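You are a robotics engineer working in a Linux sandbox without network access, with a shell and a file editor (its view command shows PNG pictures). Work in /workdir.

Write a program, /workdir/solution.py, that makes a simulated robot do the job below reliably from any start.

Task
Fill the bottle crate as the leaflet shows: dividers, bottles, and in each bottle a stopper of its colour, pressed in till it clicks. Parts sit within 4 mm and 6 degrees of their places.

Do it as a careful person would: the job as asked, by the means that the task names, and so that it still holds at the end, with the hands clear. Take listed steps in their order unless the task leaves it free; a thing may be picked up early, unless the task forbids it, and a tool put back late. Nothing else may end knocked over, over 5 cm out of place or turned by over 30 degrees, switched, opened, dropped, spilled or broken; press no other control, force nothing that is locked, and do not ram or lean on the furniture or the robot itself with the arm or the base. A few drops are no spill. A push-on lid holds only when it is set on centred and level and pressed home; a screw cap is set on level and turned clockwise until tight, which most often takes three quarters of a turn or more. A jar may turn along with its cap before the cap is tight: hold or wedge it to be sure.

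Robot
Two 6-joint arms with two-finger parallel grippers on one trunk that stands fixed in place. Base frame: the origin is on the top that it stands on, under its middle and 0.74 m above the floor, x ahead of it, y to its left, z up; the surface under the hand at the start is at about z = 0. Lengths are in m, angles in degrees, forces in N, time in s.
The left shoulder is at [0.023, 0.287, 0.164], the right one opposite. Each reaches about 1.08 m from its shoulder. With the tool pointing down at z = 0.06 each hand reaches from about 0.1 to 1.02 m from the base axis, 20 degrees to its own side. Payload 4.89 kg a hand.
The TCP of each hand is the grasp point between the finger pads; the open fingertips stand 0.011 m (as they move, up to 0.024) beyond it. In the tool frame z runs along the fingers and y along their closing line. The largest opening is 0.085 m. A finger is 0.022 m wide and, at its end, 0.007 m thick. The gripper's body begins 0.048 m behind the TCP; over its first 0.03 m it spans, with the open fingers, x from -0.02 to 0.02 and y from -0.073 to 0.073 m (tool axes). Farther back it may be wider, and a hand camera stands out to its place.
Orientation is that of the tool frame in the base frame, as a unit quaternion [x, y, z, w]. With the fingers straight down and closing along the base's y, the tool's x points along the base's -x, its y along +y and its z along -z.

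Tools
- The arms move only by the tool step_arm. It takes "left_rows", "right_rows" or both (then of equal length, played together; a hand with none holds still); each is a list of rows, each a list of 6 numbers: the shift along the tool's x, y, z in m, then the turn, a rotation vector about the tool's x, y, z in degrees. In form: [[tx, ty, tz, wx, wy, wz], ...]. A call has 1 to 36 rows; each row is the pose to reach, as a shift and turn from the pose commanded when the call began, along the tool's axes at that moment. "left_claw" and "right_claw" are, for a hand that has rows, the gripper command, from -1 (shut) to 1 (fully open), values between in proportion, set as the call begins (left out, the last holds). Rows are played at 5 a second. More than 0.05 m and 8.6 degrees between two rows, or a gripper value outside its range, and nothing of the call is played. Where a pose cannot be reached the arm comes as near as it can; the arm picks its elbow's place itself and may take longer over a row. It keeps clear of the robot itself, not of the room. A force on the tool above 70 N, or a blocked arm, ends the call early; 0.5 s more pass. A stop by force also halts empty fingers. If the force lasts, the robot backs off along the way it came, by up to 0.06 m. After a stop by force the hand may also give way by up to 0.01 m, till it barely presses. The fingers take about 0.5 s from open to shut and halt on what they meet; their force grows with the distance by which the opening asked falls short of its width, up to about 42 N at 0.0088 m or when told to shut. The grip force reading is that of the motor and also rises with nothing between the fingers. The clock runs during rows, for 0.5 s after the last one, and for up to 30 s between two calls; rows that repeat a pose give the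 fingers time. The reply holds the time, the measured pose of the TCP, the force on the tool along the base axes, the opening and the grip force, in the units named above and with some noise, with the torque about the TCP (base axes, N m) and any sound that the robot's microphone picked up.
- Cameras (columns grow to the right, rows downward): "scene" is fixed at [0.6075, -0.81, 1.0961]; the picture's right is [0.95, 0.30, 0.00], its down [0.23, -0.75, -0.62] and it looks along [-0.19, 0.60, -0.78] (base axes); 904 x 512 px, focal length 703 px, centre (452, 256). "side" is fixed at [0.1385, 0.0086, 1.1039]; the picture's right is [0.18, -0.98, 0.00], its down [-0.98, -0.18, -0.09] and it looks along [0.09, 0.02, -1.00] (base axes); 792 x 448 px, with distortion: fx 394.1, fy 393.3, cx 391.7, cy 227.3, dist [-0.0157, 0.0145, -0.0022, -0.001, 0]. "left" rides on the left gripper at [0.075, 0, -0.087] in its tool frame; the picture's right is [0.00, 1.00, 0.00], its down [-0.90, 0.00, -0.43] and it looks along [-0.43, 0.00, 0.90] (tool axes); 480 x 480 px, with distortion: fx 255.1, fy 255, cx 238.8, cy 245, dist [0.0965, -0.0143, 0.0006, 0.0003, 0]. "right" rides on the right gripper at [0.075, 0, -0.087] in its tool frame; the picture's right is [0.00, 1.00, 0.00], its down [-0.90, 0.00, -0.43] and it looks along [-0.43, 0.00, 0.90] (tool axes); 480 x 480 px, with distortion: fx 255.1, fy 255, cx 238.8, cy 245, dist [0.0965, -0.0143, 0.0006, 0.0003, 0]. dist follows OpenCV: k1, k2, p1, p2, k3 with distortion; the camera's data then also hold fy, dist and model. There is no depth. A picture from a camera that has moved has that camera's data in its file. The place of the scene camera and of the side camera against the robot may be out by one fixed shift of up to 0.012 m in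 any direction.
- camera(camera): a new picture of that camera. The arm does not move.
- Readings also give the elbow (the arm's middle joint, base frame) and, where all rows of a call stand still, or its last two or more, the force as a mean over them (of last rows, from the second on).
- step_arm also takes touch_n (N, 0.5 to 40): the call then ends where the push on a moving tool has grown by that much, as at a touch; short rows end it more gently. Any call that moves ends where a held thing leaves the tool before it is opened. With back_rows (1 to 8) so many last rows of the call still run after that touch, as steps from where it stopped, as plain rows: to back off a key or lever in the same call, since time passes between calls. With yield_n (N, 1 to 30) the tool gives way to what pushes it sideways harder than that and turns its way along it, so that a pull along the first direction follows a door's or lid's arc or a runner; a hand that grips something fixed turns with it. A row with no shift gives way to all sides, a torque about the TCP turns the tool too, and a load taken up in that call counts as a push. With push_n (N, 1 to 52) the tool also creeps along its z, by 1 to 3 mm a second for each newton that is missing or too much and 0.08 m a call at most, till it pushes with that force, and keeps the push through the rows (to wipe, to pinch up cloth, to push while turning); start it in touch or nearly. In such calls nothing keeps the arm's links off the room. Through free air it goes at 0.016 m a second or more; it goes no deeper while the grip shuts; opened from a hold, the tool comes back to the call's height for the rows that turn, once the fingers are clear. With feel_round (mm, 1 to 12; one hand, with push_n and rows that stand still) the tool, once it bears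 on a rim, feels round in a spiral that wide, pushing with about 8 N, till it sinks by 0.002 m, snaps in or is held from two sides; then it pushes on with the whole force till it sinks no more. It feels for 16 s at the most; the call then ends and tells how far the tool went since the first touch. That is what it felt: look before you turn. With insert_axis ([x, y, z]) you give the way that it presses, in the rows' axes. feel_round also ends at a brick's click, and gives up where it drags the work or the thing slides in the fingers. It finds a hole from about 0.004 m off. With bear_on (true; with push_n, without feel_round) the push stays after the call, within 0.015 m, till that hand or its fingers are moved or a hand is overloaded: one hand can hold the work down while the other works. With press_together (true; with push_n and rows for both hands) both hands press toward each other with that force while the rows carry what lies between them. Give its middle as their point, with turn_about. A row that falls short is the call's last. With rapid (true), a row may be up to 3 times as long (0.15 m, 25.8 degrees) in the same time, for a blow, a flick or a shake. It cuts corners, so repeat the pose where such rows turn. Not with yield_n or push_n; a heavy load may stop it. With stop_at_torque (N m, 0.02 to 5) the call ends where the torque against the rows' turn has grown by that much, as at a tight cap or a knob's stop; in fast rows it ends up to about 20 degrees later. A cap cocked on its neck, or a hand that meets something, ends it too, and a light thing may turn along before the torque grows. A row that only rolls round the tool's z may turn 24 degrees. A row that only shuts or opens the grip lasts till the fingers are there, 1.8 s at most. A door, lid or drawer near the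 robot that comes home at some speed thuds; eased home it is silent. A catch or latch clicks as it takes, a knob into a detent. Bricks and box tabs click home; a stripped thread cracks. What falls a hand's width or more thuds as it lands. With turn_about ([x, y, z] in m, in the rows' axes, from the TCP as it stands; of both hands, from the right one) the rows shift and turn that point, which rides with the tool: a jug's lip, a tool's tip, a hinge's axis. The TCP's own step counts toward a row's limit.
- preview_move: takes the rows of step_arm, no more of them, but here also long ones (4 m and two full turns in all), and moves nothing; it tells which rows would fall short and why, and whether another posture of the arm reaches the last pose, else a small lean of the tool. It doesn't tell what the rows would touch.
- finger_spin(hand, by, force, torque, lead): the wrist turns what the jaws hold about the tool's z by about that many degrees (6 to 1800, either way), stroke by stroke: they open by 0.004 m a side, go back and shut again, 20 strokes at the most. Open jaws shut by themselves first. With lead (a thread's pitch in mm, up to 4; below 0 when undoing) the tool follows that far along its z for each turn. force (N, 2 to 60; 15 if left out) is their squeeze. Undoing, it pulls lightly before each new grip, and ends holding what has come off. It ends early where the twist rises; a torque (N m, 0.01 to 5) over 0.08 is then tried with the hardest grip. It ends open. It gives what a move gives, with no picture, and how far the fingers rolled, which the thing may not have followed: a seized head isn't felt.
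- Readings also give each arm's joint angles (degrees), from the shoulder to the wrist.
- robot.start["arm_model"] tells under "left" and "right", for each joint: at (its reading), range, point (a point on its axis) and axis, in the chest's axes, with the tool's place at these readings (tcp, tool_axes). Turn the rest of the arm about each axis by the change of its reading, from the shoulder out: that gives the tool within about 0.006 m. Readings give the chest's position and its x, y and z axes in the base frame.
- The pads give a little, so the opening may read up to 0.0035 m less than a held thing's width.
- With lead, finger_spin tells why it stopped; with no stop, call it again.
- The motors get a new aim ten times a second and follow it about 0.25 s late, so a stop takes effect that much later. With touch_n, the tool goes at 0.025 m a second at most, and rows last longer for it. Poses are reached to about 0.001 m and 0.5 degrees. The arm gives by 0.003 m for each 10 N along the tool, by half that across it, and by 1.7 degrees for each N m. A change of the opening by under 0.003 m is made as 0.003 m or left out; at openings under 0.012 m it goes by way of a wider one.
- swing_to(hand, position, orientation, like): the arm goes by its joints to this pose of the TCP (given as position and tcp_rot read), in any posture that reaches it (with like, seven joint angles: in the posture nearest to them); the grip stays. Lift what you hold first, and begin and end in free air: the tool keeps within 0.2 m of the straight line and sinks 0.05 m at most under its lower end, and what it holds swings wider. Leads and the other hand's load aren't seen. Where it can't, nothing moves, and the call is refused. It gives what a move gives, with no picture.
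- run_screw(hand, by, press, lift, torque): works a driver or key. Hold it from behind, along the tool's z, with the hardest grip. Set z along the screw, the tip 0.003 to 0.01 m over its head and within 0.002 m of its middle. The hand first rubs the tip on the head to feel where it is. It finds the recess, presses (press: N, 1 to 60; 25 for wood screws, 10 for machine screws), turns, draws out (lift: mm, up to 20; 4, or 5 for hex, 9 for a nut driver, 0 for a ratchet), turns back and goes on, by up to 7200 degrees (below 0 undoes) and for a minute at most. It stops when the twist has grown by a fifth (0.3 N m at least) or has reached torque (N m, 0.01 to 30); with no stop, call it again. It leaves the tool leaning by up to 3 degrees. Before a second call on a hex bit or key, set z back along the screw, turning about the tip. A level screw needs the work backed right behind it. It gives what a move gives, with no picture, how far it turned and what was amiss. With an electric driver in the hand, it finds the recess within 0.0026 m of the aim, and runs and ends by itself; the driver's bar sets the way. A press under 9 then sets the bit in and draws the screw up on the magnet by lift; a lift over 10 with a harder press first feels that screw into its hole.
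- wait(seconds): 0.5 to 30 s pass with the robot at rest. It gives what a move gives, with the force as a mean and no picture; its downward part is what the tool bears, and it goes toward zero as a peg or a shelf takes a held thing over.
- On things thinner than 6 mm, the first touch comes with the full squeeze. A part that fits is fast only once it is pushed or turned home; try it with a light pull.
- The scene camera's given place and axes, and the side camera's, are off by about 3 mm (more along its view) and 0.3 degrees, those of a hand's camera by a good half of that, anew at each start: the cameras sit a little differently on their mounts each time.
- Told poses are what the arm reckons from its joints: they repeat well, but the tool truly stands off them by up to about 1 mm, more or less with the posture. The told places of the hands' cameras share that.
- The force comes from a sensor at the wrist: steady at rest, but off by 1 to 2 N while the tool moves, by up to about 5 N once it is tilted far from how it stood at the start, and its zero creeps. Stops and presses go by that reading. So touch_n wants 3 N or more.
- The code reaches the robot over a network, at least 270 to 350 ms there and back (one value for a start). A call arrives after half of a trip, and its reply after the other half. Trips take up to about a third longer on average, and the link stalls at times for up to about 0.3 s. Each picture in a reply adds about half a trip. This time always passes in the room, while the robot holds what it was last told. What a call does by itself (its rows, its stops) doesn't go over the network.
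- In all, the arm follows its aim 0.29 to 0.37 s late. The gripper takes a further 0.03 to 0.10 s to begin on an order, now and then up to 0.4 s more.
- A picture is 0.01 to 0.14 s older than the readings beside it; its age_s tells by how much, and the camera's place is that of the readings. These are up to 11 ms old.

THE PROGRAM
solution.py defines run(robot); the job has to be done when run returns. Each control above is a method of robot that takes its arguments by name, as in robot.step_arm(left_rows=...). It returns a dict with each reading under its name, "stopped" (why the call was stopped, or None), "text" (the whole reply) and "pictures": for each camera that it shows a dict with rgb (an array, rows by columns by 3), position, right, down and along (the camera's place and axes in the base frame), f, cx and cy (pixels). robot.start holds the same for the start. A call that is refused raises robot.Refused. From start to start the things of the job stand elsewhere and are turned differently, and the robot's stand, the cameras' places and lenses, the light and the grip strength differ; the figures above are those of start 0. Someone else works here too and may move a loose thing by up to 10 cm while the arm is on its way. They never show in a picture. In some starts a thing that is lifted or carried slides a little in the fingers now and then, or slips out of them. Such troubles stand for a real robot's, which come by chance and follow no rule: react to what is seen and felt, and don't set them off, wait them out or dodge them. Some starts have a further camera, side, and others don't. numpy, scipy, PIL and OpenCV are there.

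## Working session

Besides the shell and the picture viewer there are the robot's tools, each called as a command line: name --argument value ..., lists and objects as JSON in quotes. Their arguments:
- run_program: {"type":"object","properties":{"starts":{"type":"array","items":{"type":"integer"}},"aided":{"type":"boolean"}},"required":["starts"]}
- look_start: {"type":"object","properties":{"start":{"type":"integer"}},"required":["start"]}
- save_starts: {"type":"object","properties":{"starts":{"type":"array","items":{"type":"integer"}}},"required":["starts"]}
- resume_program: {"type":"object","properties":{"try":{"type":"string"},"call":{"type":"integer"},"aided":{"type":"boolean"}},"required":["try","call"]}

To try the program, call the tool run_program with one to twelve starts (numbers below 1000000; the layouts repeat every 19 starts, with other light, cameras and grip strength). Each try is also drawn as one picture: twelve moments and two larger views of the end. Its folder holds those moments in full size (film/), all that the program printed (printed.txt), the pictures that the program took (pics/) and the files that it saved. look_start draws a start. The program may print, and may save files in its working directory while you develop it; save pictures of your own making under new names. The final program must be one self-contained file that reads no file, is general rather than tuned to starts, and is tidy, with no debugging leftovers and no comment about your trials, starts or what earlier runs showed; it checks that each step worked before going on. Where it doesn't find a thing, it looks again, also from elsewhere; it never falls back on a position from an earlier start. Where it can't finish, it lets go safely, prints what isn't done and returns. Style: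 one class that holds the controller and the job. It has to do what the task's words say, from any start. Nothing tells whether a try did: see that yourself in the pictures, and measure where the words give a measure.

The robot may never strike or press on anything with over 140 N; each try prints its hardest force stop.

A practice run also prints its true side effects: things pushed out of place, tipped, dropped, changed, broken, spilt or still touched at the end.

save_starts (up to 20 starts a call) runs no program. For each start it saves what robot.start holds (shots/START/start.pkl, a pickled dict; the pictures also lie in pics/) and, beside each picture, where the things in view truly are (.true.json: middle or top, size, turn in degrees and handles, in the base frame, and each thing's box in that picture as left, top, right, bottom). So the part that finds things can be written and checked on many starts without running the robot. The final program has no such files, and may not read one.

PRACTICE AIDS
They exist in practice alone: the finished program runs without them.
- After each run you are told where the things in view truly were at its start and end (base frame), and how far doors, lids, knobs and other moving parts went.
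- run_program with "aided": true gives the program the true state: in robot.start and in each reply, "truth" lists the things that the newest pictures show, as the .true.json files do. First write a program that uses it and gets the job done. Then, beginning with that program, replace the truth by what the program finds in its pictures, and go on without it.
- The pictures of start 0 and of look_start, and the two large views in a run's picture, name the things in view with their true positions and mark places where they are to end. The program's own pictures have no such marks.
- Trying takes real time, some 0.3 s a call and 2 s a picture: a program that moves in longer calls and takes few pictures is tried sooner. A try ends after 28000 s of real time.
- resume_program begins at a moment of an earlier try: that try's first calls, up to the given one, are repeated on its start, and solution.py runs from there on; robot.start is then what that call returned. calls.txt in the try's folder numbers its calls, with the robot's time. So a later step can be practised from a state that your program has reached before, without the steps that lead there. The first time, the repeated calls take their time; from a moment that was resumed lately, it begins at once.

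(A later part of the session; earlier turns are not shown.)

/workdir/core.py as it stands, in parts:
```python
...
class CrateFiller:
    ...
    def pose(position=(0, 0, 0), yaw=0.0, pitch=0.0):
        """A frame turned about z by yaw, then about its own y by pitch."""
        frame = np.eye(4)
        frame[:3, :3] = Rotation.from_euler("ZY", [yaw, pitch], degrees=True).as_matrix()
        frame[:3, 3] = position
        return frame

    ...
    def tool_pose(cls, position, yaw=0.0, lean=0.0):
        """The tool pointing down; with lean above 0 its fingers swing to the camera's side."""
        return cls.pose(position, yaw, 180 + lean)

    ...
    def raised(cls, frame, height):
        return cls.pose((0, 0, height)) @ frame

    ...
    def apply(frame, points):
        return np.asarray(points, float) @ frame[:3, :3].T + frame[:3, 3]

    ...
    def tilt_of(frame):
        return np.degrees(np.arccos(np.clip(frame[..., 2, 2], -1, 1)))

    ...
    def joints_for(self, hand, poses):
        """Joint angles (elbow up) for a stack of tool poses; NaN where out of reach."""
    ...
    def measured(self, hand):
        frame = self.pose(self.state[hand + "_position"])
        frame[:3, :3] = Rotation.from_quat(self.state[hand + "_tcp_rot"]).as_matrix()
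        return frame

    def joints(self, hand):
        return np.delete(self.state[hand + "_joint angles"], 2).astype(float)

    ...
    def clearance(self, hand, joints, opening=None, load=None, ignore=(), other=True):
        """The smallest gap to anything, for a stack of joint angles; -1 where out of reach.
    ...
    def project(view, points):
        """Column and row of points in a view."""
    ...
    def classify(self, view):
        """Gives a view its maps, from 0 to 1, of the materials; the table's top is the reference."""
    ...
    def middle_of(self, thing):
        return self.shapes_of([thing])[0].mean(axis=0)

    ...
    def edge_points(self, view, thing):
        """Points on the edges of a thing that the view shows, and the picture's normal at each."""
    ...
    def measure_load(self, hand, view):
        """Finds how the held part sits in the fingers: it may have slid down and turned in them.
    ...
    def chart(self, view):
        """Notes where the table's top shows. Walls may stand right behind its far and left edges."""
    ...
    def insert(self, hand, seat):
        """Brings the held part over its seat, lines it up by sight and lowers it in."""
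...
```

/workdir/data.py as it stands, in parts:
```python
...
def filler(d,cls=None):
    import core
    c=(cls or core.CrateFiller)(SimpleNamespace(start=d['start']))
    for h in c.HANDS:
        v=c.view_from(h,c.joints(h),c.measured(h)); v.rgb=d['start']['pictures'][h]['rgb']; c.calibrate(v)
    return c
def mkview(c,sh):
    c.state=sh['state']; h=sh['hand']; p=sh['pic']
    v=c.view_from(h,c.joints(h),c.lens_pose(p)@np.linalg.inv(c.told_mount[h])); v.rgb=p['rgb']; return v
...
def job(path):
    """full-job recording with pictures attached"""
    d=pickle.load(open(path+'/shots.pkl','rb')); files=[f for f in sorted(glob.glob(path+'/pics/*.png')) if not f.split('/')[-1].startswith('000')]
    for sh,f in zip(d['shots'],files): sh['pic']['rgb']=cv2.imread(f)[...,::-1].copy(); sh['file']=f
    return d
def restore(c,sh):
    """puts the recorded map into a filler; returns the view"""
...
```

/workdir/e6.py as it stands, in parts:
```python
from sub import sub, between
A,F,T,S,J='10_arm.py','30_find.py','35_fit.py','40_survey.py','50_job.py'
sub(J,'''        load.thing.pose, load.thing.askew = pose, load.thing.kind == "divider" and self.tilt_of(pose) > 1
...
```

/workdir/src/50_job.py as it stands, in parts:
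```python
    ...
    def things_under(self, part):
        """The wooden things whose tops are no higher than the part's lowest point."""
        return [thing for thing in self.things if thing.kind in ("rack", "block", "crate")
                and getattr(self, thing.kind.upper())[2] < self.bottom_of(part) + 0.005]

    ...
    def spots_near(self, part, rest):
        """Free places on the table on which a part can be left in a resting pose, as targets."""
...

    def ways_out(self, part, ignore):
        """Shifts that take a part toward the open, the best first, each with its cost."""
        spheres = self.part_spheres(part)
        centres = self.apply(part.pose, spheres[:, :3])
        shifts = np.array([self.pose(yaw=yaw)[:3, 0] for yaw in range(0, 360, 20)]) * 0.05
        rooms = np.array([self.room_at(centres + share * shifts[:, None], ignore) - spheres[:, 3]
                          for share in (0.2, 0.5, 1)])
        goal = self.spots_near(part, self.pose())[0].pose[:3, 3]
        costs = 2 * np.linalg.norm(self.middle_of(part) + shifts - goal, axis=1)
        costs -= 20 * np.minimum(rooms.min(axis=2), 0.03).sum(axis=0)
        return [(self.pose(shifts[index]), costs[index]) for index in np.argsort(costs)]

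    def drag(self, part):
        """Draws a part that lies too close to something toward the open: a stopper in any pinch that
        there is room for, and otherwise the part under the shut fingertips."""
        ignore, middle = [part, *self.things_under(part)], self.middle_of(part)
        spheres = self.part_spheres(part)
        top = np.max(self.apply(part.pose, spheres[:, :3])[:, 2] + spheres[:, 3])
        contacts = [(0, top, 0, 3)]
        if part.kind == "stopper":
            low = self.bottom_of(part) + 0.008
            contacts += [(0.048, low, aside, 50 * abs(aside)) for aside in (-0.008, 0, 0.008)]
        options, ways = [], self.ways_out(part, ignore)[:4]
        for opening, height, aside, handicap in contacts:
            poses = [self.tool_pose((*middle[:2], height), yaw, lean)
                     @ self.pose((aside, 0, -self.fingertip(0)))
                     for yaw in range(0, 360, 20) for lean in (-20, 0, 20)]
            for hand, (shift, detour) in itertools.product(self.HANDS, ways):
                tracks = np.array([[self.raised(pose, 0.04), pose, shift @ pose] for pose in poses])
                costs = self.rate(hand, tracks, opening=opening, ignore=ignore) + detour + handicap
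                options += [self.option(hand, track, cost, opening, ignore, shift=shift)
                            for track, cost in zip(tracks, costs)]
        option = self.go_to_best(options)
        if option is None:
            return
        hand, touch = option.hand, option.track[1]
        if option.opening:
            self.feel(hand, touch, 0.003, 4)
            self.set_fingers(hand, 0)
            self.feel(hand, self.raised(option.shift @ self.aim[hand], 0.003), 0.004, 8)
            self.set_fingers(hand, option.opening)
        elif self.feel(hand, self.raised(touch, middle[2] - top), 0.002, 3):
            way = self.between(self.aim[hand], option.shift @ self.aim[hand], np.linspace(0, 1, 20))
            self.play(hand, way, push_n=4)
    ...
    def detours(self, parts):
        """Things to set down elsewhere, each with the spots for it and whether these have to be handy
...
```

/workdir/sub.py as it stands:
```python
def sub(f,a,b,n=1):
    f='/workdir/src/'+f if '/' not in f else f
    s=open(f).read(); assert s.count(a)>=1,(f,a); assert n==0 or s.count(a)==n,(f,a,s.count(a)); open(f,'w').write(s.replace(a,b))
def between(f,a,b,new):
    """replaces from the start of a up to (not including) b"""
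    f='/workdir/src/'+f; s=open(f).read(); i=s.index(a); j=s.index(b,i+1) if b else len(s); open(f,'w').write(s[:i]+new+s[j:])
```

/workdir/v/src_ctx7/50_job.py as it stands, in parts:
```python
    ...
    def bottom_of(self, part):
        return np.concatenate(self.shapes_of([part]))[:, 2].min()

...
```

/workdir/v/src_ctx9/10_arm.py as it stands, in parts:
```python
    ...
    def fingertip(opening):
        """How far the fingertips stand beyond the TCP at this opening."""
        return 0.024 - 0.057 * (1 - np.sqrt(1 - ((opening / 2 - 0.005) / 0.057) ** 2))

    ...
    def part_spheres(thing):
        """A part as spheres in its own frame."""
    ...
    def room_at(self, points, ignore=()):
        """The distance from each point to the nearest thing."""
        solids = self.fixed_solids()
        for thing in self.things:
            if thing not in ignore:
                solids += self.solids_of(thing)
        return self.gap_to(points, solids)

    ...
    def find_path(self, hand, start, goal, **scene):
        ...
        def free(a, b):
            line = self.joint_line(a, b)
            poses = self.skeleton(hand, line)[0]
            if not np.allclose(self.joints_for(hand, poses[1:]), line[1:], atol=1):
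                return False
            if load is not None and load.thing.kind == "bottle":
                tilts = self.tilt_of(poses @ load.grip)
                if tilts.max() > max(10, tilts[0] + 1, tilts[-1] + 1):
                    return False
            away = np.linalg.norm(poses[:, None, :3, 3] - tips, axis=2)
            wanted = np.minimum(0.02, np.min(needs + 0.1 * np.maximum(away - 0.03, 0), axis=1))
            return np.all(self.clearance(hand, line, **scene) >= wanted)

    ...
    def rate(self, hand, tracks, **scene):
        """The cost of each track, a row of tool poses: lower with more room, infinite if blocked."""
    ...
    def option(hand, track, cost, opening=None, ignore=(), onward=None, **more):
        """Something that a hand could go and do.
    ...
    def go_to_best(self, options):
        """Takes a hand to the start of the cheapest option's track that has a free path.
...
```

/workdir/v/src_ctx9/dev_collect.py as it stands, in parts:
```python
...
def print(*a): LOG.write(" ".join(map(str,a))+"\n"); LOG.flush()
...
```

run_program --starts '[23,29]' --aided true

```text
start 23: the program ran to its end; ended at 373 s after 136 calls; force stops 0; side effects: none; picture: runs/025_start23/film.png
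truly, at the start (base frame, m): slotted divider middle [0.528, -0.208, 0.044], turned -31.0 degrees; slotted divider middle [0.499, -0.256, 0.044], turned -31.0 degrees; cream liqueur bottle middle [0.269, 0.092, 0.075], turned 120.0 degrees; cream liqueur bottle middle [0.259, 0.324, 0.075], turned -70.0 degrees; red liqueur bottle middle [0.192, 0.194, 0.075], turned -164.0 degrees; red liqueur bottle middle [0.438, 0.023, 0.075], turned 69.0 degrees; green liqueur bottle middle [0.167, 0.062, 0.075], turned -145.0 degrees; green liqueur bottle middle [0.389, 0.149, 0.075], turned -64.0 degrees; cream stopper middle [0.016, -0.124, 0.015], turned -173.0 degrees; cream stopper middle [0.476, -0.05, 0.015], turned -23.0 degrees; red stopper middle [0.123, -0.059, 0.015], turned 2.0 degrees; red stopper middle [0.405, -0.375, 0.015], turned 117.0 degrees; green stopper middle [0.374, -0.238, 0.015], turned -119.0 degrees; green stopper middle [0.149, -0.325, 0.015], turned -97.0 degrees; leaflet middle [0.619, 0.125, 0.133], turned -89.0 degrees; divider rack middle [0.514, -0.232, 0.013], turned -31.0 degrees
truly, at the end (base frame, m): slotted divider middle [0.528, -0.208, 0.044], turned -31.0 degrees; slotted divider middle [0.499, -0.256, 0.044], turned -31.0 degrees; cream liqueur bottle middle [0.269, 0.092, 0.075], turned 120.0 degrees; cream liqueur bottle middle [0.259, 0.324, 0.075], turned -70.0 degrees; red liqueur bottle middle [0.192, 0.194, 0.075], turned -164.0 degrees; red liqueur bottle middle [0.438, 0.023, 0.075], turned 69.0 degrees; green liqueur bottle middle [0.167, 0.062, 0.075], turned -145.0 degrees; green liqueur bottle middle [0.389, 0.149, 0.075], turned -64.0 degrees; cream stopper middle [0.016, -0.124, 0.015], turned -173.0 degrees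; cream stopper middle [0.384, 0.278, 0.015], turned 180.0 degrees; red stopper middle [0.461, 0.26, 0.015], turned 3.0 degrees; red stopper middle [0.405, -0.375, 0.015], turned 117.0 degrees; green stopper middle [0.472, 0.321, 0.015], turned -133.0 degrees; green stopper middle [0.149, -0.325, 0.015], turned -97.0 degrees; leaflet middle [0.619, 0.125, 0.133], turned -89.0 degrees; bottle crate middle [0.31, -0.06, 0.035], turned -90.0 degrees

start 29: the program ran to its end; ended at 223 s after 93 calls; force stops 0; side effects: none; picture: runs/025_start29/film.png
truly, at the start (base frame, m): slotted divider middle [0.563, -0.244, 0.044], turned 13.0 degrees; slotted divider middle [0.576, -0.298, 0.044], turned 13.0 degrees; cream liqueur bottle middle [0.229, -0.024, 0.075], turned 110.0 degrees; cream liqueur bottle middle [0.382, 0.252, 0.075], turned 94.0 degrees; red liqueur bottle middle [0.228, 0.247, 0.075], turned -38.0 degrees; red liqueur bottle middle [0.499, 0.069, 0.075], turned -14.0 degrees; green liqueur bottle middle [0.254, 0.332, 0.075], turned 105.0 degrees; green liqueur bottle middle [0.337, 0.056, 0.075], turned -89.0 degrees; cream stopper middle [0.449, -0.283, 0.015], turned -73.0 degrees; cream stopper middle [0.21, -0.387, 0.015], turned -159.0 degrees; red stopper middle [0.462, -0.376, 0.015], turned -59.0 degrees; red stopper middle [0.485, -0.053, 0.015], turned 162.0 degrees; green stopper middle [0.328, -0.531, 0.015], turned -14.0 degrees; green stopper middle [0.229, -0.197, 0.015], turned -29.0 degrees; leaflet middle [0.658, 0.058, 0.133], turned -87.0 degrees; divider rack middle [0.57, -0.271, 0.013], turned 13.0 degrees
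truly, at the end (base frame, m): slotted divider middle [0.563, -0.244, 0.044], turned 13.0 degrees; slotted divider middle [0.576, -0.298, 0.044], turned 13.0 degrees; cream liqueur bottle middle [0.382, 0.252, 0.075], turned 94.0 degrees; red liqueur bottle middle [0.228, 0.247, 0.075], turned -38.0 degrees; red liqueur bottle middle [0.499, 0.069, 0.075], turned -14.0 degrees; green liqueur bottle middle [0.254, 0.332, 0.075], turned 105.0 degrees; green liqueur bottle middle [0.337, 0.056, 0.075], turned -89.0 degrees; cream stopper middle [0.449, -0.283, 0.015], turned -73.0 degrees; cream stopper middle [0.21, -0.387, 0.015], turned -159.0 degrees; red stopper middle [0.462, -0.376, 0.015], turned -59.0 degrees; red stopper middle [0.491, 0.238, 0.015], turned 176.0 degrees; green stopper middle [0.328, -0.531, 0.015], turned -14.0 degrees; green stopper middle [0.47, 0.153, 0.015], turned 45.0 degrees; leaflet middle [0.658, 0.058, 0.133], turned -87.0 degrees; bottle crate middle [0.36, -0.11, 0.035], turned -90.0 degrees; divider rack middle [0.57, -0.271, 0.013], turned 13.0 degrees
```

```bash
cd /workdir && for s in 23 29; do grep -E "BEFORE|AFTER|OOPS|Error|drag" runs/025_start$s/log.txt | cut -c1-160; done; grep -n -A9 -m1 "  drag" runs/025_start23/log.txt | cut -c1-180; cat runs/025_start2*/printed.txt | head
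```

```text
BEFORE ([0.476, 0.304, 0.013], 61)
  drag stopper [0.478, 0.322, 0.006]
AFTER ([0.422, 0.319, 0.015], 90)
BEFORE ([0.422, 0.319, 0.015], 90)
  drag stopper [0.422, 0.334, 0.015]
AFTER ([0.384, 0.278, 0.015], 90)
BEFORE ([0.487, 0.168, 0.015], 90)
  drag stopper [0.489, 0.154, 0.015]
AFTER ([0.449, 0.209, 0.015], 90)
BEFORE ([0.449, 0.209, 0.015], 90)
  drag stopper [0.448, 0.197, 0.015]
AFTER ([0.461, 0.26, 0.015], 90)
BEFORE ([0.472, 0.321, 0.015], 90)
  drag stopper [0.481, 0.311, 0.015]
AFTER ([0.472, 0.321, 0.015], 90)
BEFORE ([0.472, 0.321, 0.015], 90)
  drag stopper [0.481, 0.312, 0.015]
AFTER ([0.472, 0.321, 0.015], 90)
OOPS Traceback (most recent call last):
AttributeError: 'NoneType' object has no attribute 'hand'
BEFORE ([0.51, 0.138, 0.015], 90)
  drag stopper [0.511, 0.117, 0.015]
AFTER ([0.502, 0.188, 0.015], 90)
BEFORE ([0.502, 0.188, 0.015], 90)
  drag stopper [0.503, 0.196, 0.0]
AFTER ([0.491, 0.238, 0.015], 90)
BEFORE ([0.522, 0.216, 0.015], 90)
  drag stopper [0.533, 0.204, 0.015]
AFTER ([0.518, 0.17, 0.015], 90)
BEFORE ([0.518, 0.17, 0.015], 90)
  drag stopper [0.529, 0.158, 0.015]
AFTER ([0.47, 0.153, 0.015], 90)
58:  drag stopper [0.478, 0.322, 0.006]
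59-    #46 t99.6 l n15 {} [0.2909, 0.1318, 0.5456] e [0.1, 0.1, -0.2, 0.2, 0.1, -0.3] F [0.5, 0.3, -1.4] T [-0.02, 0.06, -0.02] w 0.0463 
60-    #48 t105.2 r n21 {'right_claw': 0.13} [0.4788, 0.3018, 0.0731] e [-0.8, 1.2, -1.8, -0.1, 0.1, -0.0] F [-0.6, -0.2, -0.7] T [0.04, -0.08, 0.01] w 0.048 
61-    #49 t109.0 r n14 {'touch_n': 4} [0.4791, 0.3017, 0.0337] e [-1.1, 1.1, -2.4, -0.2, 0.1, 0.0] F [-0.5, 0.1, -0.1] T [-0.02, -0.06, 0.01] w 0.048 
62-    #50 t110.8 r n3 {'right_claw': -1.0} [0.4793, 0.3015, 0.0339] e [-0.2, -0.2, -0.2, 0.0, -0.0, 0.0] F [0.2, -0.7, 2.0] T [0.01, 0.03, 0.02] w 0.03 
63-    #51 t114.4 r n13 {'touch_n': 8} [0.4325, 0.3195, 0.0368] e [-0.4, 0.7, -0.1, 0.0, -0.0, 0.0] F [-0.3, 0.2, -0.1] T [-0.02, -0.03, -0.01] w 0.0295 
64-    #52 t116.2 r n3 {'right_claw': 0.13} [0.4327, 0.3194, 0.0366] e [-0.6, 0.6, 0.1, 0.0, -0.0, 0.0] F [-0.2, 0.0, -0.3] T [0.01, -0.03, -0.01] w 0.0484 
65-    #53 t118.0 r n4 {'right_claw': 0.18} [0.432, 0.3193, 0.0964] e [0.1, 0.5, 0.3, 0.0, -0.0, 0.0] F [-0.5, 0.4, -0.4] T [-0.06, -0.08, -0.01] w 0.0512 
66-    #54 picture 11 right
67-      gone cream stopper#64 [0.478, 0.322] notruth
```

```bash
cd /workdir && grep -n -A12 "drag stopper \[0.481" runs/025_start23/log.txt | cut -c1-180; grep -n -B14 -m1 "drag stopper \[0.481" runs/025_start23/log.txt | cut -c1-180
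```

```text
149:  drag stopper [0.481, 0.311, 0.015]
150-    #121 t322.6 l n14 {'left_claw': 1.0} [0.5905, 0.1486, 0.3692] e [-1.7, -0.0, 0.2, -0.0, 0.1, 0.3] F [-0.3, 0.2, -1.4] T [0.01, -0.01, 0.04] w 0.0853 
151-    #122 picture 21 left
152-      new green stopper#490 [0.481, 0.312]  err [-1.6, 1.0, 0.0] tilt 90.0/90 
153-AFTER ([0.472, 0.321, 0.015], 90)
154-BEFORE ([0.472, 0.321, 0.015], 90)
155:  drag stopper [0.481, 0.312, 0.015]
156-    #135 t372.3 l n6 {'left_claw': 1.0} [0.5912, 0.2994, 0.3701] e [-0.9, 0.9, -0.4, -0.0, -0.1, 0.3] F [0.9, 0.4, -1.5] T [0.01, 0.13, 0.07] w 0.0853 
157-    #136 picture 22 left
158-      new green stopper#517 [0.48, 0.31]  err [-1.2, 0.4, 0.0] tilt 90.0/90 
159-AFTER ([0.472, 0.321, 0.015], 90)
160-END t 372.3 cpu 491
135-    #107 t260.4 r n3 {} [0.3754, -0.2483, 0.0533] e [-0.5, -0.2, 0.6, -0.0, 0.1, -0.2] F [1.2, 2.0, 0.4] T [-0.21, 0.13, 0.1] w 0.0295 
136-  put_down
137-    #109 t263.9 l n7 {} [0.2123, 0.2859, 0.6619] e [-0.5, 1.6, -1.0, -0.0, 0.2, 0.2] F [0.4, 0.1, -0.7] T [-0.01, 0.06, -0.01] w 0.0512 
138-    #111 t272.4 r n36 {} [0.4779, 0.0399, 0.3715] e [1.1, 0.7, 0.0, 0.0, -0.0, -0.2] F [-0.7, -2.4, 1.0] T [0.39, -0.05, 0.13] w 0.0295 
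139-    #112 t276.6 r n16 {} [0.4567, 0.3349, 0.0662] e [1.6, -1.1, -0.4, 0.2, -0.2, 0.0] F [-0.1, -2.5, 4.1] T [0.57, 0.32, 0.16] w 0.0295 
140-    #113 picture 19 right
141-  measure_load stopper [0.86, 0.86, 0.56, 0.28] change [-1.9, 0.1, 1.1, -0.0, -0.1, 0.0] err [-0.4, 0.9, -0.7] tilt 90.0/90
142-    #114 t279.2 r n2 {} [0.4581, 0.3339, 0.049] e [1.4, -0.9, 0.2, 0.2, 0.0, 0.1] F [0.3, -2.8, 3.8] T [0.54, 0.36, 0.16] w 0.0295 
143-    #115 t283.2 r n16 {'touch_n': 4} [0.458, 0.3338, 0.0249] e [-3.5, -0.9, -4.6, 0.2, 0.0, -0.0] F [0.3, -2.8, 4.9] T [0.58, 0.35, 0.19] w 0.0295 stopped in row 15 (right) TOU
144-    #116 t285.0 r n3 {'right_claw': 0.08} [0.458, 0.3338, 0.0249] e [-0.0, 0.0, 0.0, 0.0, 0.0, 0.1] F [0.2, -2.3, 3.7] T [0.5, 0.31, 0.13] w 0.0461 
145-    #117 t286.5 r n4 {} [0.4379, 0.35, 0.0505] e [0.0, -1.5, 18.7, -0.5, 0.2, -0.1] F [0.2, -2.8, 4.1] T [0.59, 0.35, 0.16] w 0.0461 
146-    #118 picture 20 right
147-  measure stopper#71 True share 0.84 moved [-2.1, -0.8, -0.0] err [-1.1, 0.5, 0.0] tilt 90.0/90
148-BEFORE ([0.472, 0.321, 0.015], 90)
149:  drag stopper [0.481, 0.311, 0.015]
```

```bash
cd /workdir && export OMP_NUM_THREADS=1; cat > /tmp/t.py <<'EOF'
import sys; sys.path.insert(0,'/workdir')
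from data import *
np.set_printoptions(suppress=True,linewidth=200,precision=3)
d=job('runs/025_start23'); c=filler(d)
for sh in d['shots'][:6]: v=mkview(c,sh); c.classify(v); c.chart(v)
for k in (19,20):
    sh=d['shots'][k]; v=restore(c,sh); print(sh['state']['right_joint angles'],sh['state']['left_joint angles'],c.joints_for('right',c.measured('right')),c.walls)
    print(c.clearance('right',[c.joints('right')],0.046), c.clearance('right',[c.joints('right')],0.046,other=None))
print(c.joint_range)
EOF
python3 /tmp/t.py; sed -n 110,120p runs/025_start23/calls.txt | cut -c1-250
```

```text
[64.3, 76.2, 0.0, 14.0, 74.3, 132.8, 113.9] [0.3, -19.5, 0.0, 49.5, 29.8, 90.2, -77.7] [[ 64.338  76.129  14.124  74.367 132.872 113.958]] [0.73 0.59]
[0.007] [0.007]
[65.8, 82.9, 0.0, 2.1, 68.5, 132.4, 115.4] [0.3, -19.5, 0.0, 49.5, 29.8, 90.2, -77.7] [[nan nan nan nan nan nan]] [0.73 0.59]
[0.013] [0.013]
{'left': array([[-170.,  -95.,    2.,  -66., -170., -175.],
       [ 170.,  112.,  164.,  273.,  170.,  175.]]), 'right': array([[-170.,  -95.,    2.,  -66., -170., -175.],
       [ 170.,  112.,  164.,  273.,  170.,  175.]])}
110 264.3 s preview_move
111 272.4 s step_arm
112 276.6 s step_arm
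113 277.0 s camera
114 279.2 s step_arm
115 283.2 s step_arm
116 285.0 s step_arm
117 286.5 s step_arm
118 286.9 s camera
119 317.4 s preview_move
120 318.8 s preview_move
```

```bash
cd /workdir && cat > /tmp/ed.py <<'EOF'
import sys; sys.path.insert(0,'/workdir')
from sub import *
sub('10_arm.py','''            if not np.allclose(self.joints_for(hand, poses[1:]), line[1:], atol=1):
                return False
''','''            usable = np.all(np.abs(self.joints_for(hand, poses) - line) < 1, axis=1)
            if not usable[-1] or not usable[np.argmax(usable):].all():
                return False
''')
between('50_job.py','    def ways_out(self, part, ignore):','        option = self.go_to_best(options)\n        if option is None:\n            return\n','''    def ways_out(self, part, ignore):
        """The best shifts that take a part toward the open, and their costs."""
        spheres = self.part_spheres(part)
        centres = self.apply(part.pose, spheres[:, :3])
        shifts = np.array([self.pose(yaw=yaw)[:3, 0] for yaw in range(0, 360, 20)]) * 0.05
        rooms = np.array([self.room_at(centres + share * shifts[:, None], ignore) - spheres[:, 3]
                          for share in (0.2, 0.5, 1)])
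        goal = self.spots_near(part, self.pose())[0].pose[:3, 3]
        costs = 2 * np.linalg.norm(self.middle_of(part) + shifts - goal, axis=1)
        costs -= 20 * np.minimum(rooms.min(axis=2), 0.03).sum(axis=0)
        best = np.argsort(costs)[:4]
        return [self.pose(shift) for shift in shifts[best]], costs[best]

    def drag(self, part):
        """Draws a part that lies too close to something toward the open: a stopper in any pinch that
        there is room for, and otherwise the part under the shut fingertips."""
        ignore, middle = [part, *self.things_under(part)], self.middle_of(part)
        spheres = self.part_spheres(part)
        top = np.max(self.apply(part.pose, spheres[:, :3])[:, 2] + spheres[:, 3])
        contacts = [(0, top, 0, 3)]
        if part.kind == "stopper":
            low = self.bottom_of(part) + 0.008
            contacts += [(0.048, low, aside, 50 * abs(aside)) for aside in (-0.008, 0, 0.008)]
        options, (shifts, detours) = [], self.ways_out(part, ignore)
        for hand, (opening, height, aside, handicap) in itertools.product(self.HANDS, contacts):
            poses = [self.tool_pose((*middle[:2], height), yaw, lean)
                     @ self.pose((aside, 0, -self.fingertip(0)))
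                     for yaw in range(0, 360, 20) for lean in (-20, 0, 20)]
            tracks = np.array([[[self.raised(pose, 0.04), pose, shift @ pose] for pose in poses]
                               for shift in shifts])
            costs = [self.rate(hand, row, opening=opening, ignore=ignore) for row in tracks]
            costs = np.array(costs) + detours[:, None] + handicap
            options += [self.option(hand, tracks[way, index], costs[way, index], opening, ignore,
                                    shift=shifts[way]) for index, way in enumerate(costs.argmin(axis=0))]
''')
EOF
python3 /tmp/ed.py && ./mk real drag && sed -n '/def ways_out/,/the job/p' src/50_job.py | tail -24
```

```text
                     @ self.pose((aside, 0, -self.fingertip(0)))
                     for yaw in range(0, 360, 20) for lean in (-20, 0, 20)]
            tracks = np.array([[[self.raised(pose, 0.04), pose, shift @ pose] for pose in poses]
                               for shift in shifts])
            costs = [self.rate(hand, row, opening=opening, ignore=ignore) for row in tracks]
            costs = np.array(costs) + detours[:, None] + handicap
            options += [self.option(hand, tracks[way, index], costs[way, index], opening, ignore,
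                                    shift=shifts[way]) for index, way in enumerate(costs.argmin(axis=0))]
        option = self.go_to_best(options)
        if option is None:
            return
        hand, touch = option.hand, option.track[1]
        if option.opening:
            self.feel(hand, touch, 0.003, 4)
            self.set_fingers(hand, 0)
            self.feel(hand, self.raised(option.shift @ self.aim[hand], 0.003), 0.004, 8)
            self.set_fingers(hand, option.opening)
        elif self.feel(hand, self.raised(touch, middle[2] - top), 0.002, 3):
            way = self.between(self.aim[hand], option.shift @ self.aim[hand], np.linspace(0, 1, 20))
            self.play(hand, way, push_n=4)
        self.move(hand, self.raised(self.aim[hand], 0.06), opening=0.05)
        self.look(hand)

    # ------------------------------------------------------------------ the job
```

run_program --starts '[23,30]' --aided true

```text
start 23: the program ran to its end; ended at 513 s after 226 calls; force stops 0; side effects: none; picture: runs/026_start23/film.png
truly, at the start (base frame, m): slotted divider middle [0.528, -0.208, 0.044], turned -31.0 degrees; slotted divider middle [0.499, -0.256, 0.044], turned -31.0 degrees; cream liqueur bottle middle [0.269, 0.092, 0.075], turned 120.0 degrees; cream liqueur bottle middle [0.259, 0.324, 0.075], turned -70.0 degrees; red liqueur bottle middle [0.192, 0.194, 0.075], turned -164.0 degrees; red liqueur bottle middle [0.438, 0.023, 0.075], turned 69.0 degrees; green liqueur bottle middle [0.167, 0.062, 0.075], turned -145.0 degrees; green liqueur bottle middle [0.389, 0.149, 0.075], turned -64.0 degrees; cream stopper middle [0.016, -0.124, 0.015], turned -173.0 degrees; cream stopper middle [0.476, -0.05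, 0.015], turned -23.0 degrees; red stopper middle [0.123, -0.059, 0.015], turned 2.0 degrees; red stopper middle [0.405, -0.375, 0.015], turned 117.0 degrees; green stopper middle [0.374, -0.238, 0.015], turned -119.0 degrees; green stopper middle [0.149, -0.325, 0.015], turned -97.0 degrees; leaflet middle [0.619, 0.125, 0.133], turned -89.0 degrees; divider rack middle [0.514, -0.232, 0.013], turned -31.0 degrees
truly, at the end (base frame, m): slotted divider middle [0.528, -0.208, 0.044], turned -31.0 degrees; slotted divider middle [0.499, -0.256, 0.044], turned -31.0 degrees; cream liqueur bottle middle [0.269, 0.092, 0.075], turned 120.0 degrees; cream liqueur bottle middle [0.153, 0.279, 0.025], turned -67.0 degrees; red liqueur bottle middle [0.192, 0.194, 0.075], turned -164.0 degrees; red liqueur bottle middle [0.438, 0.023, 0.075], turned 69.0 degrees; green liqueur bottle middle [0.167, 0.062, 0.075], turned -145.0 degrees; green liqueur bottle middle [0.389, 0.149, 0.075], turned -64.0 degrees; cream stopper middle [0.016, -0.124, 0.015], turned -173.0 degrees; cream stopper middle [0.395, 0.314, 0.015], turned 177.0 degrees; red stopper middle [0.505, 0.313, 0.013], turned 144.0 degrees; red stopper middle [0.405, -0.375, 0.015], turned 117.0 degrees; green stopper middle [0.465, 0.262, 0.015], turned -149.0 degrees; green stopper middle [0.149, -0.325, 0.015], turned -97.0 degrees; divider rack middle [0.514, -0.232, 0.013], turned -31.0 degrees

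start 30: the program ran to its end; ended at 214 s after 93 calls; force stops 0; side effects: none; picture: runs/026_start30/film.png
truly, at the start (base frame, m): slotted divider middle [0.565, -0.188, 0.044], turned -12.0 degrees; slotted divider middle [0.554, -0.243, 0.044], turned -12.0 degrees; cream liqueur bottle middle [0.447, 0.284, 0.075], turned 38.0 degrees; cream liqueur bottle middle [0.513, 0.066, 0.075], turned 7.0 degrees; red liqueur bottle middle [0.143, 0.133, 0.075], turned 86.0 degrees; red liqueur bottle middle [0.359, 0.197, 0.075], turned 36.0 degrees; green liqueur bottle middle [0.255, 0.25, 0.075], turned -46.0 degrees; green liqueur bottle middle [0.381, 0.383, 0.075], turned 115.0 degrees; cream stopper middle [0.203, -0.07, 0.015], turned 29.0 degrees; cream stopper middle [0.444, -0.207, 0.015], turned 24.0 degrees; red stopper middle [0.182, -0.162, 0.015], turned -48.0 degrees; red stopper middle [0.49, -0.418, 0.015], turned -81.0 degrees; green stopper middle [0.189, -0.338, 0.015], turned -101.0 degrees; green stopper middle [0.554, -0.364, 0.015], turned -123.0 degrees; leaflet middle [0.673, 0.105, 0.133], turned -91.0 degrees; bottle crate middle [0.36, -0.01, 0.035], turned -90.0 degrees
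truly, at the end (base frame, m): slotted divider middle [0.565, -0.188, 0.044], turned -12.0 degrees; slotted divider middle [0.554, -0.243, 0.044], turned -12.0 degrees; cream liqueur bottle middle [0.447, 0.284, 0.075], turned 38.0 degrees; cream liqueur bottle middle [0.513, 0.066, 0.075], turned 7.0 degrees; red liqueur bottle middle [0.143, 0.133, 0.075], turned 86.0 degrees; red liqueur bottle middle [0.359, 0.197, 0.075], turned 36.0 degrees; green liqueur bottle middle [0.255, 0.25, 0.075], turned -46.0 degrees; green liqueur bottle middle [0.381, 0.383, 0.075], turned 115.0 degrees; cream stopper middle [0.203, -0.07, 0.015], turned 29.0 degrees; cream stopper middle [0.558, 0.345, 0.015], turned 167.0 degrees; red stopper middle [0.492, 0.204, 0.015], turned 179.0 degrees; red stopper middle [0.49, -0.418, 0.015], turned -81.0 degrees; green stopper middle [0.189, -0.338, 0.015], turned -101.0 degrees; green stopper middle [0.554, -0.364, 0.015], turned -123.0 degrees; leaflet middle [0.673, 0.105, 0.133], turned -91.0 degrees; bottle crate middle [0.36, -0.01, 0.035], turned -90.0 degrees
```

```bash
cd /workdir && for s in 23 30; do grep -E "BEFORE|AFTER|OOPS|Error|drag|END" runs/026_start$s/log.txt | cut -c1-160; done; grep -n -E "thud|heard|cream bottle" runs/026_start23/log.txt | cut -c1-220
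```

```text
BEFORE ([0.46, 0.304, 0.015], 90)
  drag stopper [0.46, 0.321, 0.015]
AFTER ([0.436, 0.347, 0.015], 90)
BEFORE ([0.436, 0.347, 0.015], 90)
  drag stopper [0.438, 0.364, 0.015]
AFTER ([0.395, 0.314, 0.015], 90)
OOPS Traceback (most recent call last):
    raise RuntimeError(f"the {load.thing.kind} {how}")
RuntimeError: the stopper did not stay as it was set down
BEFORE ([0.476, 0.243, 0.015], 90)
  drag stopper [0.485, 0.232, 0.015]
AFTER ([0.423, 0.241, 0.015], 90)
BEFORE ([0.423, 0.241, 0.015], 90)
  drag stopper [0.433, 0.231, 0.015]
AFTER ([0.465, 0.262, 0.015], 90)
END t 512.0 cpu 98
BEFORE ([0.527, 0.255, 0.015], 90)
  drag stopper [0.529, 0.27, 0.015]
AFTER ([0.539, 0.309, 0.013], 61)
BEFORE ([0.539, 0.309, 0.013], 61)
  drag stopper [0.543, 0.323, 0.006]
AFTER ([0.558, 0.345, 0.015], 90)
BEFORE ([0.548, 0.282, 0.015], 90)
  drag stopper [0.549, 0.279, 0.006]
AFTER ([0.535, 0.235, 0.015], 90)
BEFORE ([0.535, 0.235, 0.015], 90)
  drag stopper [0.534, 0.22, 0.015]
AFTER ([0.492, 0.204, 0.015], 90)
OOPS Traceback (most recent call last):
AttributeError: 'NoneType' object has no attribute 'hand'
END t 212.9 cpu 40
8:      new cream bottle#16 [0.259, 0.324]  err [-0.1, -0.2, 0.0] tilt 0.0/0 
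9:      new cream bottle#22 [0.269, 0.092]  err [-0.4, -0.1, -0.0] tilt 0.0/0 
150:      gone cream bottle#16 [0.259, 0.325] notruth
```

```bash
cd /workdir && sed -n 78,156p runs/026_start23/log.txt | cut -c1-175; cat runs/026_start23/printed.txt
```

```text
    #56 t133.8 r n19 {} [0.1233, -0.23, 0.6618] e [0.1, -1.4, -0.9, -0.3, -0.2, -0.1] F [-0.1, 0.1, -0.3] T [0.0, -0.01, 0.0] w 0.0853 
    #58 t141.0 l n29 {'left_claw': 0.08} [0.227, -0.0748, 0.2158] e [1.7, -0.3, -0.2, -0.2, -0.1, 0.4] F [1.1, 0.4, -4.5] T [0.4, 0.32, 0.15] w 0.0461 
    #59 t144.2 l n11 {'left_claw': 0.08} [0.1348, -0.1185, 0.0596] e [2.1, -1.3, 0.5, 0.1, 0.1, 0.2] F [1.2, -0.2, -5.0] T [0.56, 0.22, 0.19] w 0.0461 
  pick left stopper [0.121, -0.059] lean 60 cost 3.62
    #60 picture 12 left
  measure stopper#25 True share 0.81 moved [0.6, 1.2, -0.0] err [-1.1, 1.4, -0.0] tilt 0.0/0
    #61 t147.7 l n2 {} [0.1329, -0.1038, 0.051] e [1.4, -0.3, 0.0, 0.0, 0.0, 0.2] F [0.6, 0.0, -5.2] T [0.58, 0.16, 0.12] w 0.0461 
    #62 t150.3 l n8 {'touch_n': 5} [0.125, -0.0722, 0.0322] e [1.7, -0.7, -0.3, 0.0, 0.0, 0.2] F [0.5, -0.2, -5.2] T [0.6, 0.16, 0.11] w 0.0461 
    #63 t152.1 l n3 {'left_claw': -1.0} [0.1249, -0.0723, 0.0323] e [1.8, -0.8, -0.4, 0.0, 0.0, 0.2] F [0.5, -0.5, -5.0] T [0.61, 0.17, 0.09] w 0.0293 
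    #64 t153.7 l n3 {} [0.1253, -0.0723, 0.0519] e [1.4, -0.4, -0.3, 0.0, 0.0, 0.2] F [0.3, -0.1, -5.4] T [0.59, 0.16, 0.05] w 0.0293 
  put_down
    #66 t163.0 l n36 {} [0.4704, 0.2965, 0.0796] e [-0.1, 0.4, -0.4, 0.1, 0.2, 0.3] F [-0.7, -0.7, -2.6] T [0.13, -0.22, 0.03] w 0.0293 
    #67 t164.2 l n1 {} [0.4678, 0.2969, 0.0699] e [0.3, 0.5, -0.3, 0.1, 0.2, 0.3] F [0.0, -0.8, -2.8] T [0.15, -0.14, 0.09] w 0.0293 
    #68 picture 13 left
  measure_load stopper [0.69, 0.91, 0.47, 0.29] change [0.3, 0.1, 0.2, -0.1, -7.7, -0.0] err [-0.7, -1.2, 0.8] tilt 82.2/90
    #69 t166.6 l n2 {} [0.4667, 0.2961, 0.0516] e [-0.3, 0.6, -0.6, 0.2, 0.1, -0.0] F [-0.5, -0.9, -3.6] T [0.22, -0.3, 0.08] w 0.0293 the left forearm leant on something, up 
    #70 t168.6 l n16 {'touch_n': 4} [0.4701, 0.296, 0.047] e [-18.2, -2.8, -20.0, 0.4, -0.2, -0.2] F [-0.2, -0.9, -3.0] T [0.2, -0.23, 0.08] w 0.0293 the left forearm leant on
    #71 t170.3 l n3 {'left_claw': 0.08} [0.47, 0.2961, 0.047] e [-0.0, 0.1, -0.0, 0.2, -0.1, 0.1] F [-0.3, -0.8, -2.9] T [0.19, -0.25, 0.07] w 0.0461 hardest press of base, tr
    #72 t172.1 l n4 {} [0.4443, 0.2738, 0.0907] e [-0.1, 0.5, -0.4, 0.2, -0.1, 0.1] F [-0.4, -0.7, -3.5] T [0.21, -0.27, 0.06] w 0.0461 hardest press of base, trunk or arm so 
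    #73 picture 14 left
      gone red stopper#25 [0.49, 0.318] err [-18.3, 2.5, 2.0] tilt 90.0/61
  measure stopper#25 False share -1.00 moved [0.0, 0.0, 0.0] err [-18.3, 2.5, 2.0] tilt 90.0/61
OOPS Traceback (most recent call last):
  File "solution.py", line 2022, in run
    o=s.go_to_best(s.grasps(st,spots)); s.pick(o,spots); s.put_down(o.hand)
                                                         ~~~~~~~~~~^^^^^^^^
  File "solution.py", line 1965, in put_down
    def put_down(s,*a): print('  put_down'); return super().put_down(*a)
                                                    ~~~~~~~~~~~~~~~~^^^^
  File "solution.py", line 1632, in put_down
    self.release(hand, place)
    ~~~~~~~~~~~~^^^^^^^^^^^^^
  File "solution.py", line 1577, in release
    self.lose(hand, load, "did not stay as it was set down")
    ~~~~~~~~~^^^^^^^^^^^^^^^^^^^^^^^^^^^^^^^^^^^^^^^^^^^^^^^
  File "solution.py", line 485, in lose
    raise RuntimeError(f"the {load.thing.kind} {how}")
RuntimeError: the stopper did not stay as it was set down

    #75 t184.9 l n24 {} [0.3556, 0.2027, 0.5459] e [0.6, 2.3, -0.5, 0.5, -0.0, -0.2] F [-0.2, 0.2, -0.2] T [-0.04, -0.02, 0.0] w 0.0461 hardest press of base, trunk or arm so 
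    #77 t190.1 r n19 {'right_claw': 0.08} [0.3922, -0.2841, 0.074] e [1.5, 2.3, 0.1, -0.1, 0.2, -0.3] F [0.2, 1.9, 0.4] T [-0.19, 0.0, 0.06] w 0.0461 hardest press of base, tr
  pick right stopper [0.372, -0.238] lean 45 cost 3.69
    #78 picture 15 right
  measure stopper#70 True share 0.76 moved [-0.3, 0.2, 0.0] err [-0.8, 1.4, -0.0] tilt 0.0/0
    #79 t193.4 r n2 {} [0.3873, -0.2728, 0.0619] e [0.8, -0.0, -0.1, -0.3, 0.1, 0.0] F [0.0, 1.4, 0.4] T [-0.14, -0.03, 0.03] w 0.0461 hardest press of base, trunk or arm so f
    #80 t196.0 r n8 {'touch_n': 5} [0.3779, -0.2478, 0.034] e [0.3, 0.3, 0.4, -0.3, 0.1, 0.0] F [0.5, 1.7, 0.4] T [-0.18, 0.03, 0.1] w 0.0461 hardest press of base, trunk or a
    #81 t197.8 r n3 {'right_claw': -1.0} [0.3779, -0.2478, 0.0341] e [0.3, 0.3, 0.3, -0.3, 0.1, 0.0] F [0.3, 1.5, 0.4] T [-0.13, 0.03, 0.06] w 0.0295 hardest press of base, tr
    #82 t199.3 r n3 {} [0.3777, -0.2478, 0.0541] e [0.4, 0.1, 0.4, -0.3, 0.1, 0.0] F [0.4, 2.0, -0.3] T [-0.16, 0.06, 0.05] w 0.0295 hardest press of base, trunk or arm so far
  put_down
    #84 t202.7 l n7 {} [0.1684, 0.2533, 0.6594] e [0.5, 2.9, 1.5, 0.6, -0.1, -0.2] F [0.1, -0.7, -0.9] T [0.11, 0.0, 0.0] w 0.0461 hardest press of base, trunk or arm so far: 
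    #86 t211.2 r n36 {} [0.4678, 0.2624, 0.067] e [-0.6, 0.1, 0.6, -0.0, 0.2, 0.1] F [0.1, -2.6, 3.9] T [0.58, 0.31, 0.14] w 0.0295 hardest press of base, trunk or arm so far:
    #87 picture 16 right
  measure_load stopper [0.85, 0.85, 0.52, 0.26] change [1.5, 1.2, 0.8, 0.1, 0.0, 0.0] err [-0.6, 1.3, -0.2] tilt 89.8/90
    #88 t214.2 r n2 {} [0.4683, 0.2618, 0.0506] e [-0.8, 0.3, 0.3, -0.0, 0.2, 0.2] F [-0.4, -2.4, 3.0] T [0.49, 0.19, 0.18] w 0.0295 hardest press of base, trunk or arm so far
    #89 t218.2 r n16 {'touch_n': 4} [0.4687, 0.2624, 0.0261] e [-5.4, 0.4, -4.5, -0.1, 0.2, 0.2] F [0.5, -2.7, 4.6] T [0.62, 0.31, 0.15] w 0.0295 hardest press of base, trunk 
    #90 t220.0 r n3 {'right_claw': 0.08} [0.4687, 0.2624, 0.0261] e [0.0, 0.0, -0.0, -0.0, 0.0, -0.0] F [0.4, -2.6, 3.8] T [0.57, 0.32, 0.13] w 0.0461 hardest press of base, t
    #91 t221.8 r n4 {} [0.4427, 0.2917, 0.0648] e [0.5, -0.8, -0.1, -0.0, -0.0, -0.1] F [0.2, -2.6, 3.2] T [0.53, 0.26, 0.12] w 0.0461 hardest press of base, trunk or arm so f
    #92 picture 17 right
  measure stopper#70 True share 0.78 moved [-5.6, -5.7, 0.0] err [-1.1, 0.6, 0.0] tilt 90.0/90
BEFORE ([0.476, 0.243, 0.015], 90)
  drag stopper [0.485, 0.232, 0.015]
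    #94 t229.8 r n17 {'right_claw': 0.13} [0.4682, 0.2506, 0.0716] e [0.7, -0.4, 0.2, 0.1, -0.1, -0.1] F [-0.3, 0.6, -0.2] T [-0.06, -0.02, 0.02] w 0.0491 hardest press of bas
    #95 t233.6 r n14 {'touch_n': 4} [0.4686, 0.2499, 0.0322] e [-0.1, -0.4, -0.4, 0.1, -0.1, -0.1] F [0.1, 0.4, 0.0] T [-0.04, 0.02, 0.01] w 0.0491 hardest press of base, trun
    #96 t235.4 r n3 {'right_claw': -1.0} [0.4685, 0.25, 0.0323] e [-0.0, -0.5, -0.5, 0.1, -0.1, -0.1] F [0.4, 0.1, 0.3] T [-0.01, 0.06, 0.01] w 0.0316 hardest press of base, t
    #97 t239.0 r n13 {'touch_n': 8} [0.4186, 0.2504, 0.0351] e [0.3, -0.2, -0.3, 0.1, -0.1, -0.1] F [0.3, -0.1, -0.4] T [0.05, 0.05, 0.0] w 0.0316 hardest press of base, trunk
    #98 t240.8 r n3 {'right_claw': 0.13} [0.4187, 0.2504, 0.0351] e [0.2, -0.1, -0.3, 0.1, -0.1, -0.1] F [0.5, -0.1, -0.7] T [0.05, 0.05, -0.01] w 0.048 hardest press of base,
    #99 t242.6 r n4 {'right_claw': 0.18} [0.4183, 0.2498, 0.0946] e [-0.1, -0.7, 0.2, 0.1, -0.1, -0.1] F [0.0, 0.1, -0.2] T [-0.02, 0.02, -0.01] w 0.0508 hardest press of base
    #100 picture 18 right
      gone green stopper#70 [0.485, 0.232] notruth
      new green stopper#446 [0.433, 0.231]  err [-0.5, 0.5, 0.0] tilt 90.0/90 
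    #102 t247.6 r n9 {'right_claw': 1.0} [0.4597, 0.1508, 0.3706] e [1.0, -0.0, -0.3, -0.1, -0.3, 0.2] F [0.3, 0.7, -0.3] T [-0.06, 0.06, 0.0] w 0.0848 hardest press of base, 
    #103 picture 19 right
      gone cream bottle#16 [0.259, 0.325] notruth
      new red stopper#477 [0.504, 0.308]  err [-0.7, -5.3, 2.0] tilt 0.0/62 
    #105 t251.6 r n7 {'right_claw': 1.0} [0.3296, 0.3017, 0.3701] e [1.7, 0.2, 0.5, 0.1, -0.4, 0.3] F [0.5, 1.0, 0.0] T [-0.1, 0.07, 0.03] w 0.0848 hardest press of base, trun
    #106 picture 20 right
    #109 t259.3 r n21 {} [0.0183, -0.2199, 0.6632] e [2.8, 0.2, -2.3, -0.0, 0.2, -0.1] F [0.2, 0.1, -0.1] T [0.0, 0.06, -0.01] w 0.0848 hardest press of base, trunk or arm so 
    #111 t265.0 l n22 {'left_claw': 1.0} [0.2, -0.45, 0.3699] e [-0.0, -0.0, 0.1, -0.0, 0.1, 0.0] F [-0.4, 0.5, 1.3] T [0.01, -0.05, 0.0] w 0.0853 hardest press of base, trunk
    #112 picture 21 left
```

View /workdir/runs/026_start23/film.png

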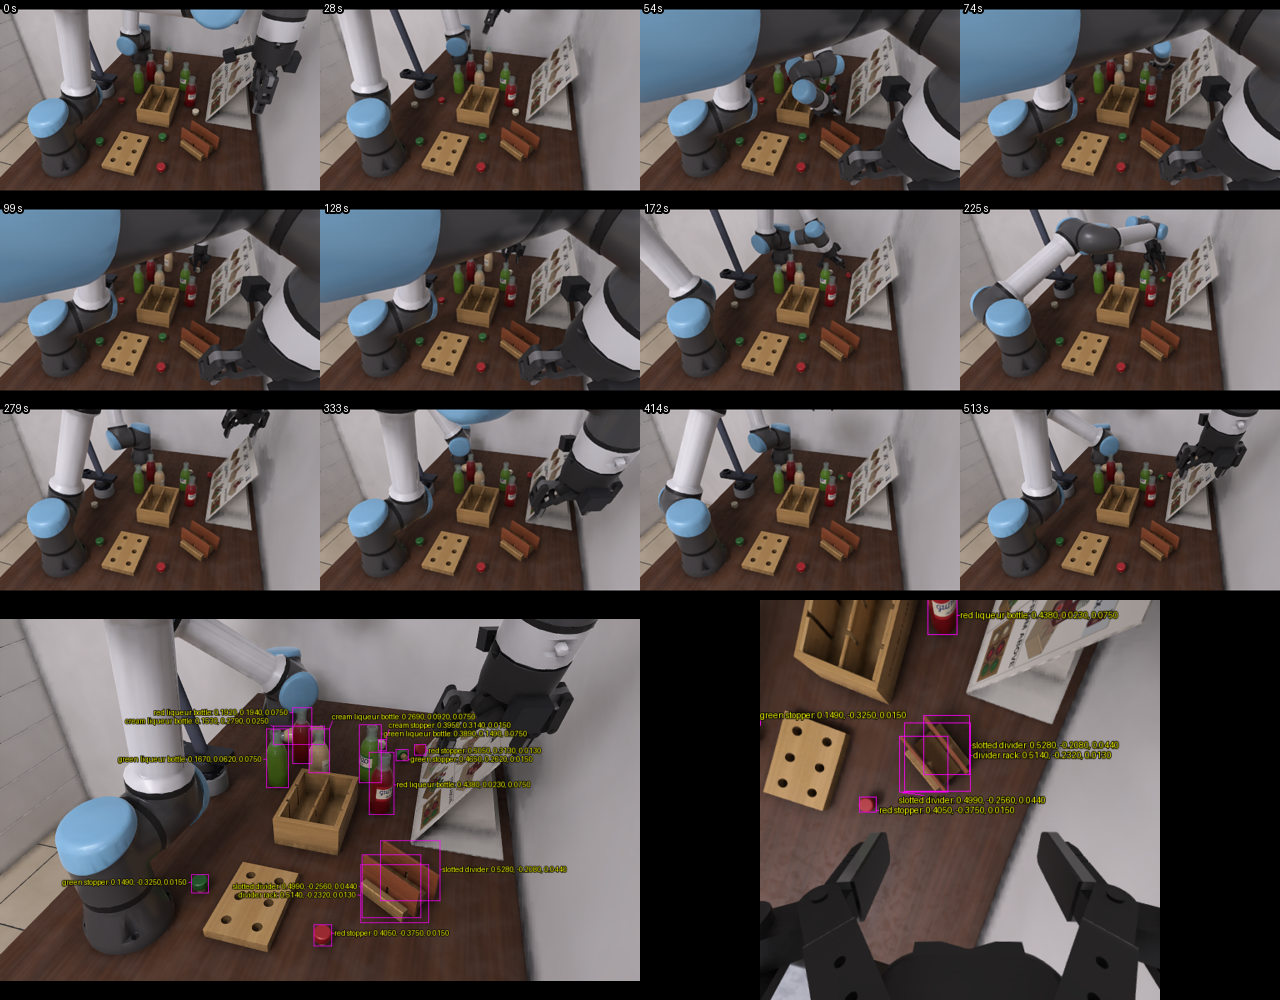

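```bash
cd /workdir && export OMP_NUM_THREADS=1; grep -m1 "#69 " runs/026_start23/log.txt | cut -c150-400; cat > /tmp/t.py <<'EOF'
import sys; sys.path.insert(0,'/workdir')
from data import *
np.set_printoptions(suppress=True,linewidth=200,precision=3)
d=job('runs/026_start23'); c=filler(d)
sh=d['shots'][13]; v=restore(c,sh); L=c.held[v.hand]
print([t for t in sh['truth'] if 'red stopper' in t['name']])
img=v.rgb.copy(); big=cv2.resize(img,None,fx=4,fy=4,interpolation=cv2.INTER_CUBIC)
def draw(col):
    p,n=c.edge_points(v,L.thing)
    for x,y in c.project(v,p): cv2.circle(big,(int(x*4+2),int(y*4+2)),1,col,-1)
L.thing.pose=v.tool@L.grip; draw((0,255,255)); print(c.tilt_of(L.thing.pose))
c.measure_load(v.hand,v); draw((255,255,0)); print(c.tilt_of(L.thing.pose))
x,y=(c.project(v,c.middle_of(L.thing)[None])[0]*4).astype(int)
cv2.imwrite('/workdir/v/a.png',big[y-280:y+280,x-350:x+350,::-1])
EOF
python3 /tmp/t.py
```

```text
[{'name': 'red stopper', 'centre': [0.481, 0.309, 0.056], 'size': [0.03, 0.03, 0.03], 'yaw': 135.0, 'tilt': 90, 'foot_top_z': [0.039, 0.073]}, {'name': 'red stopper', 'centre': [0.405, -0.375, 0.015], 'size': [0.03, 0.03, 0.03], 'yaw': 117.0, 'tilt': 0, 'foot_top_z': [0.0, 0.03]}]
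89.9313220032886
82.37818442277592
```

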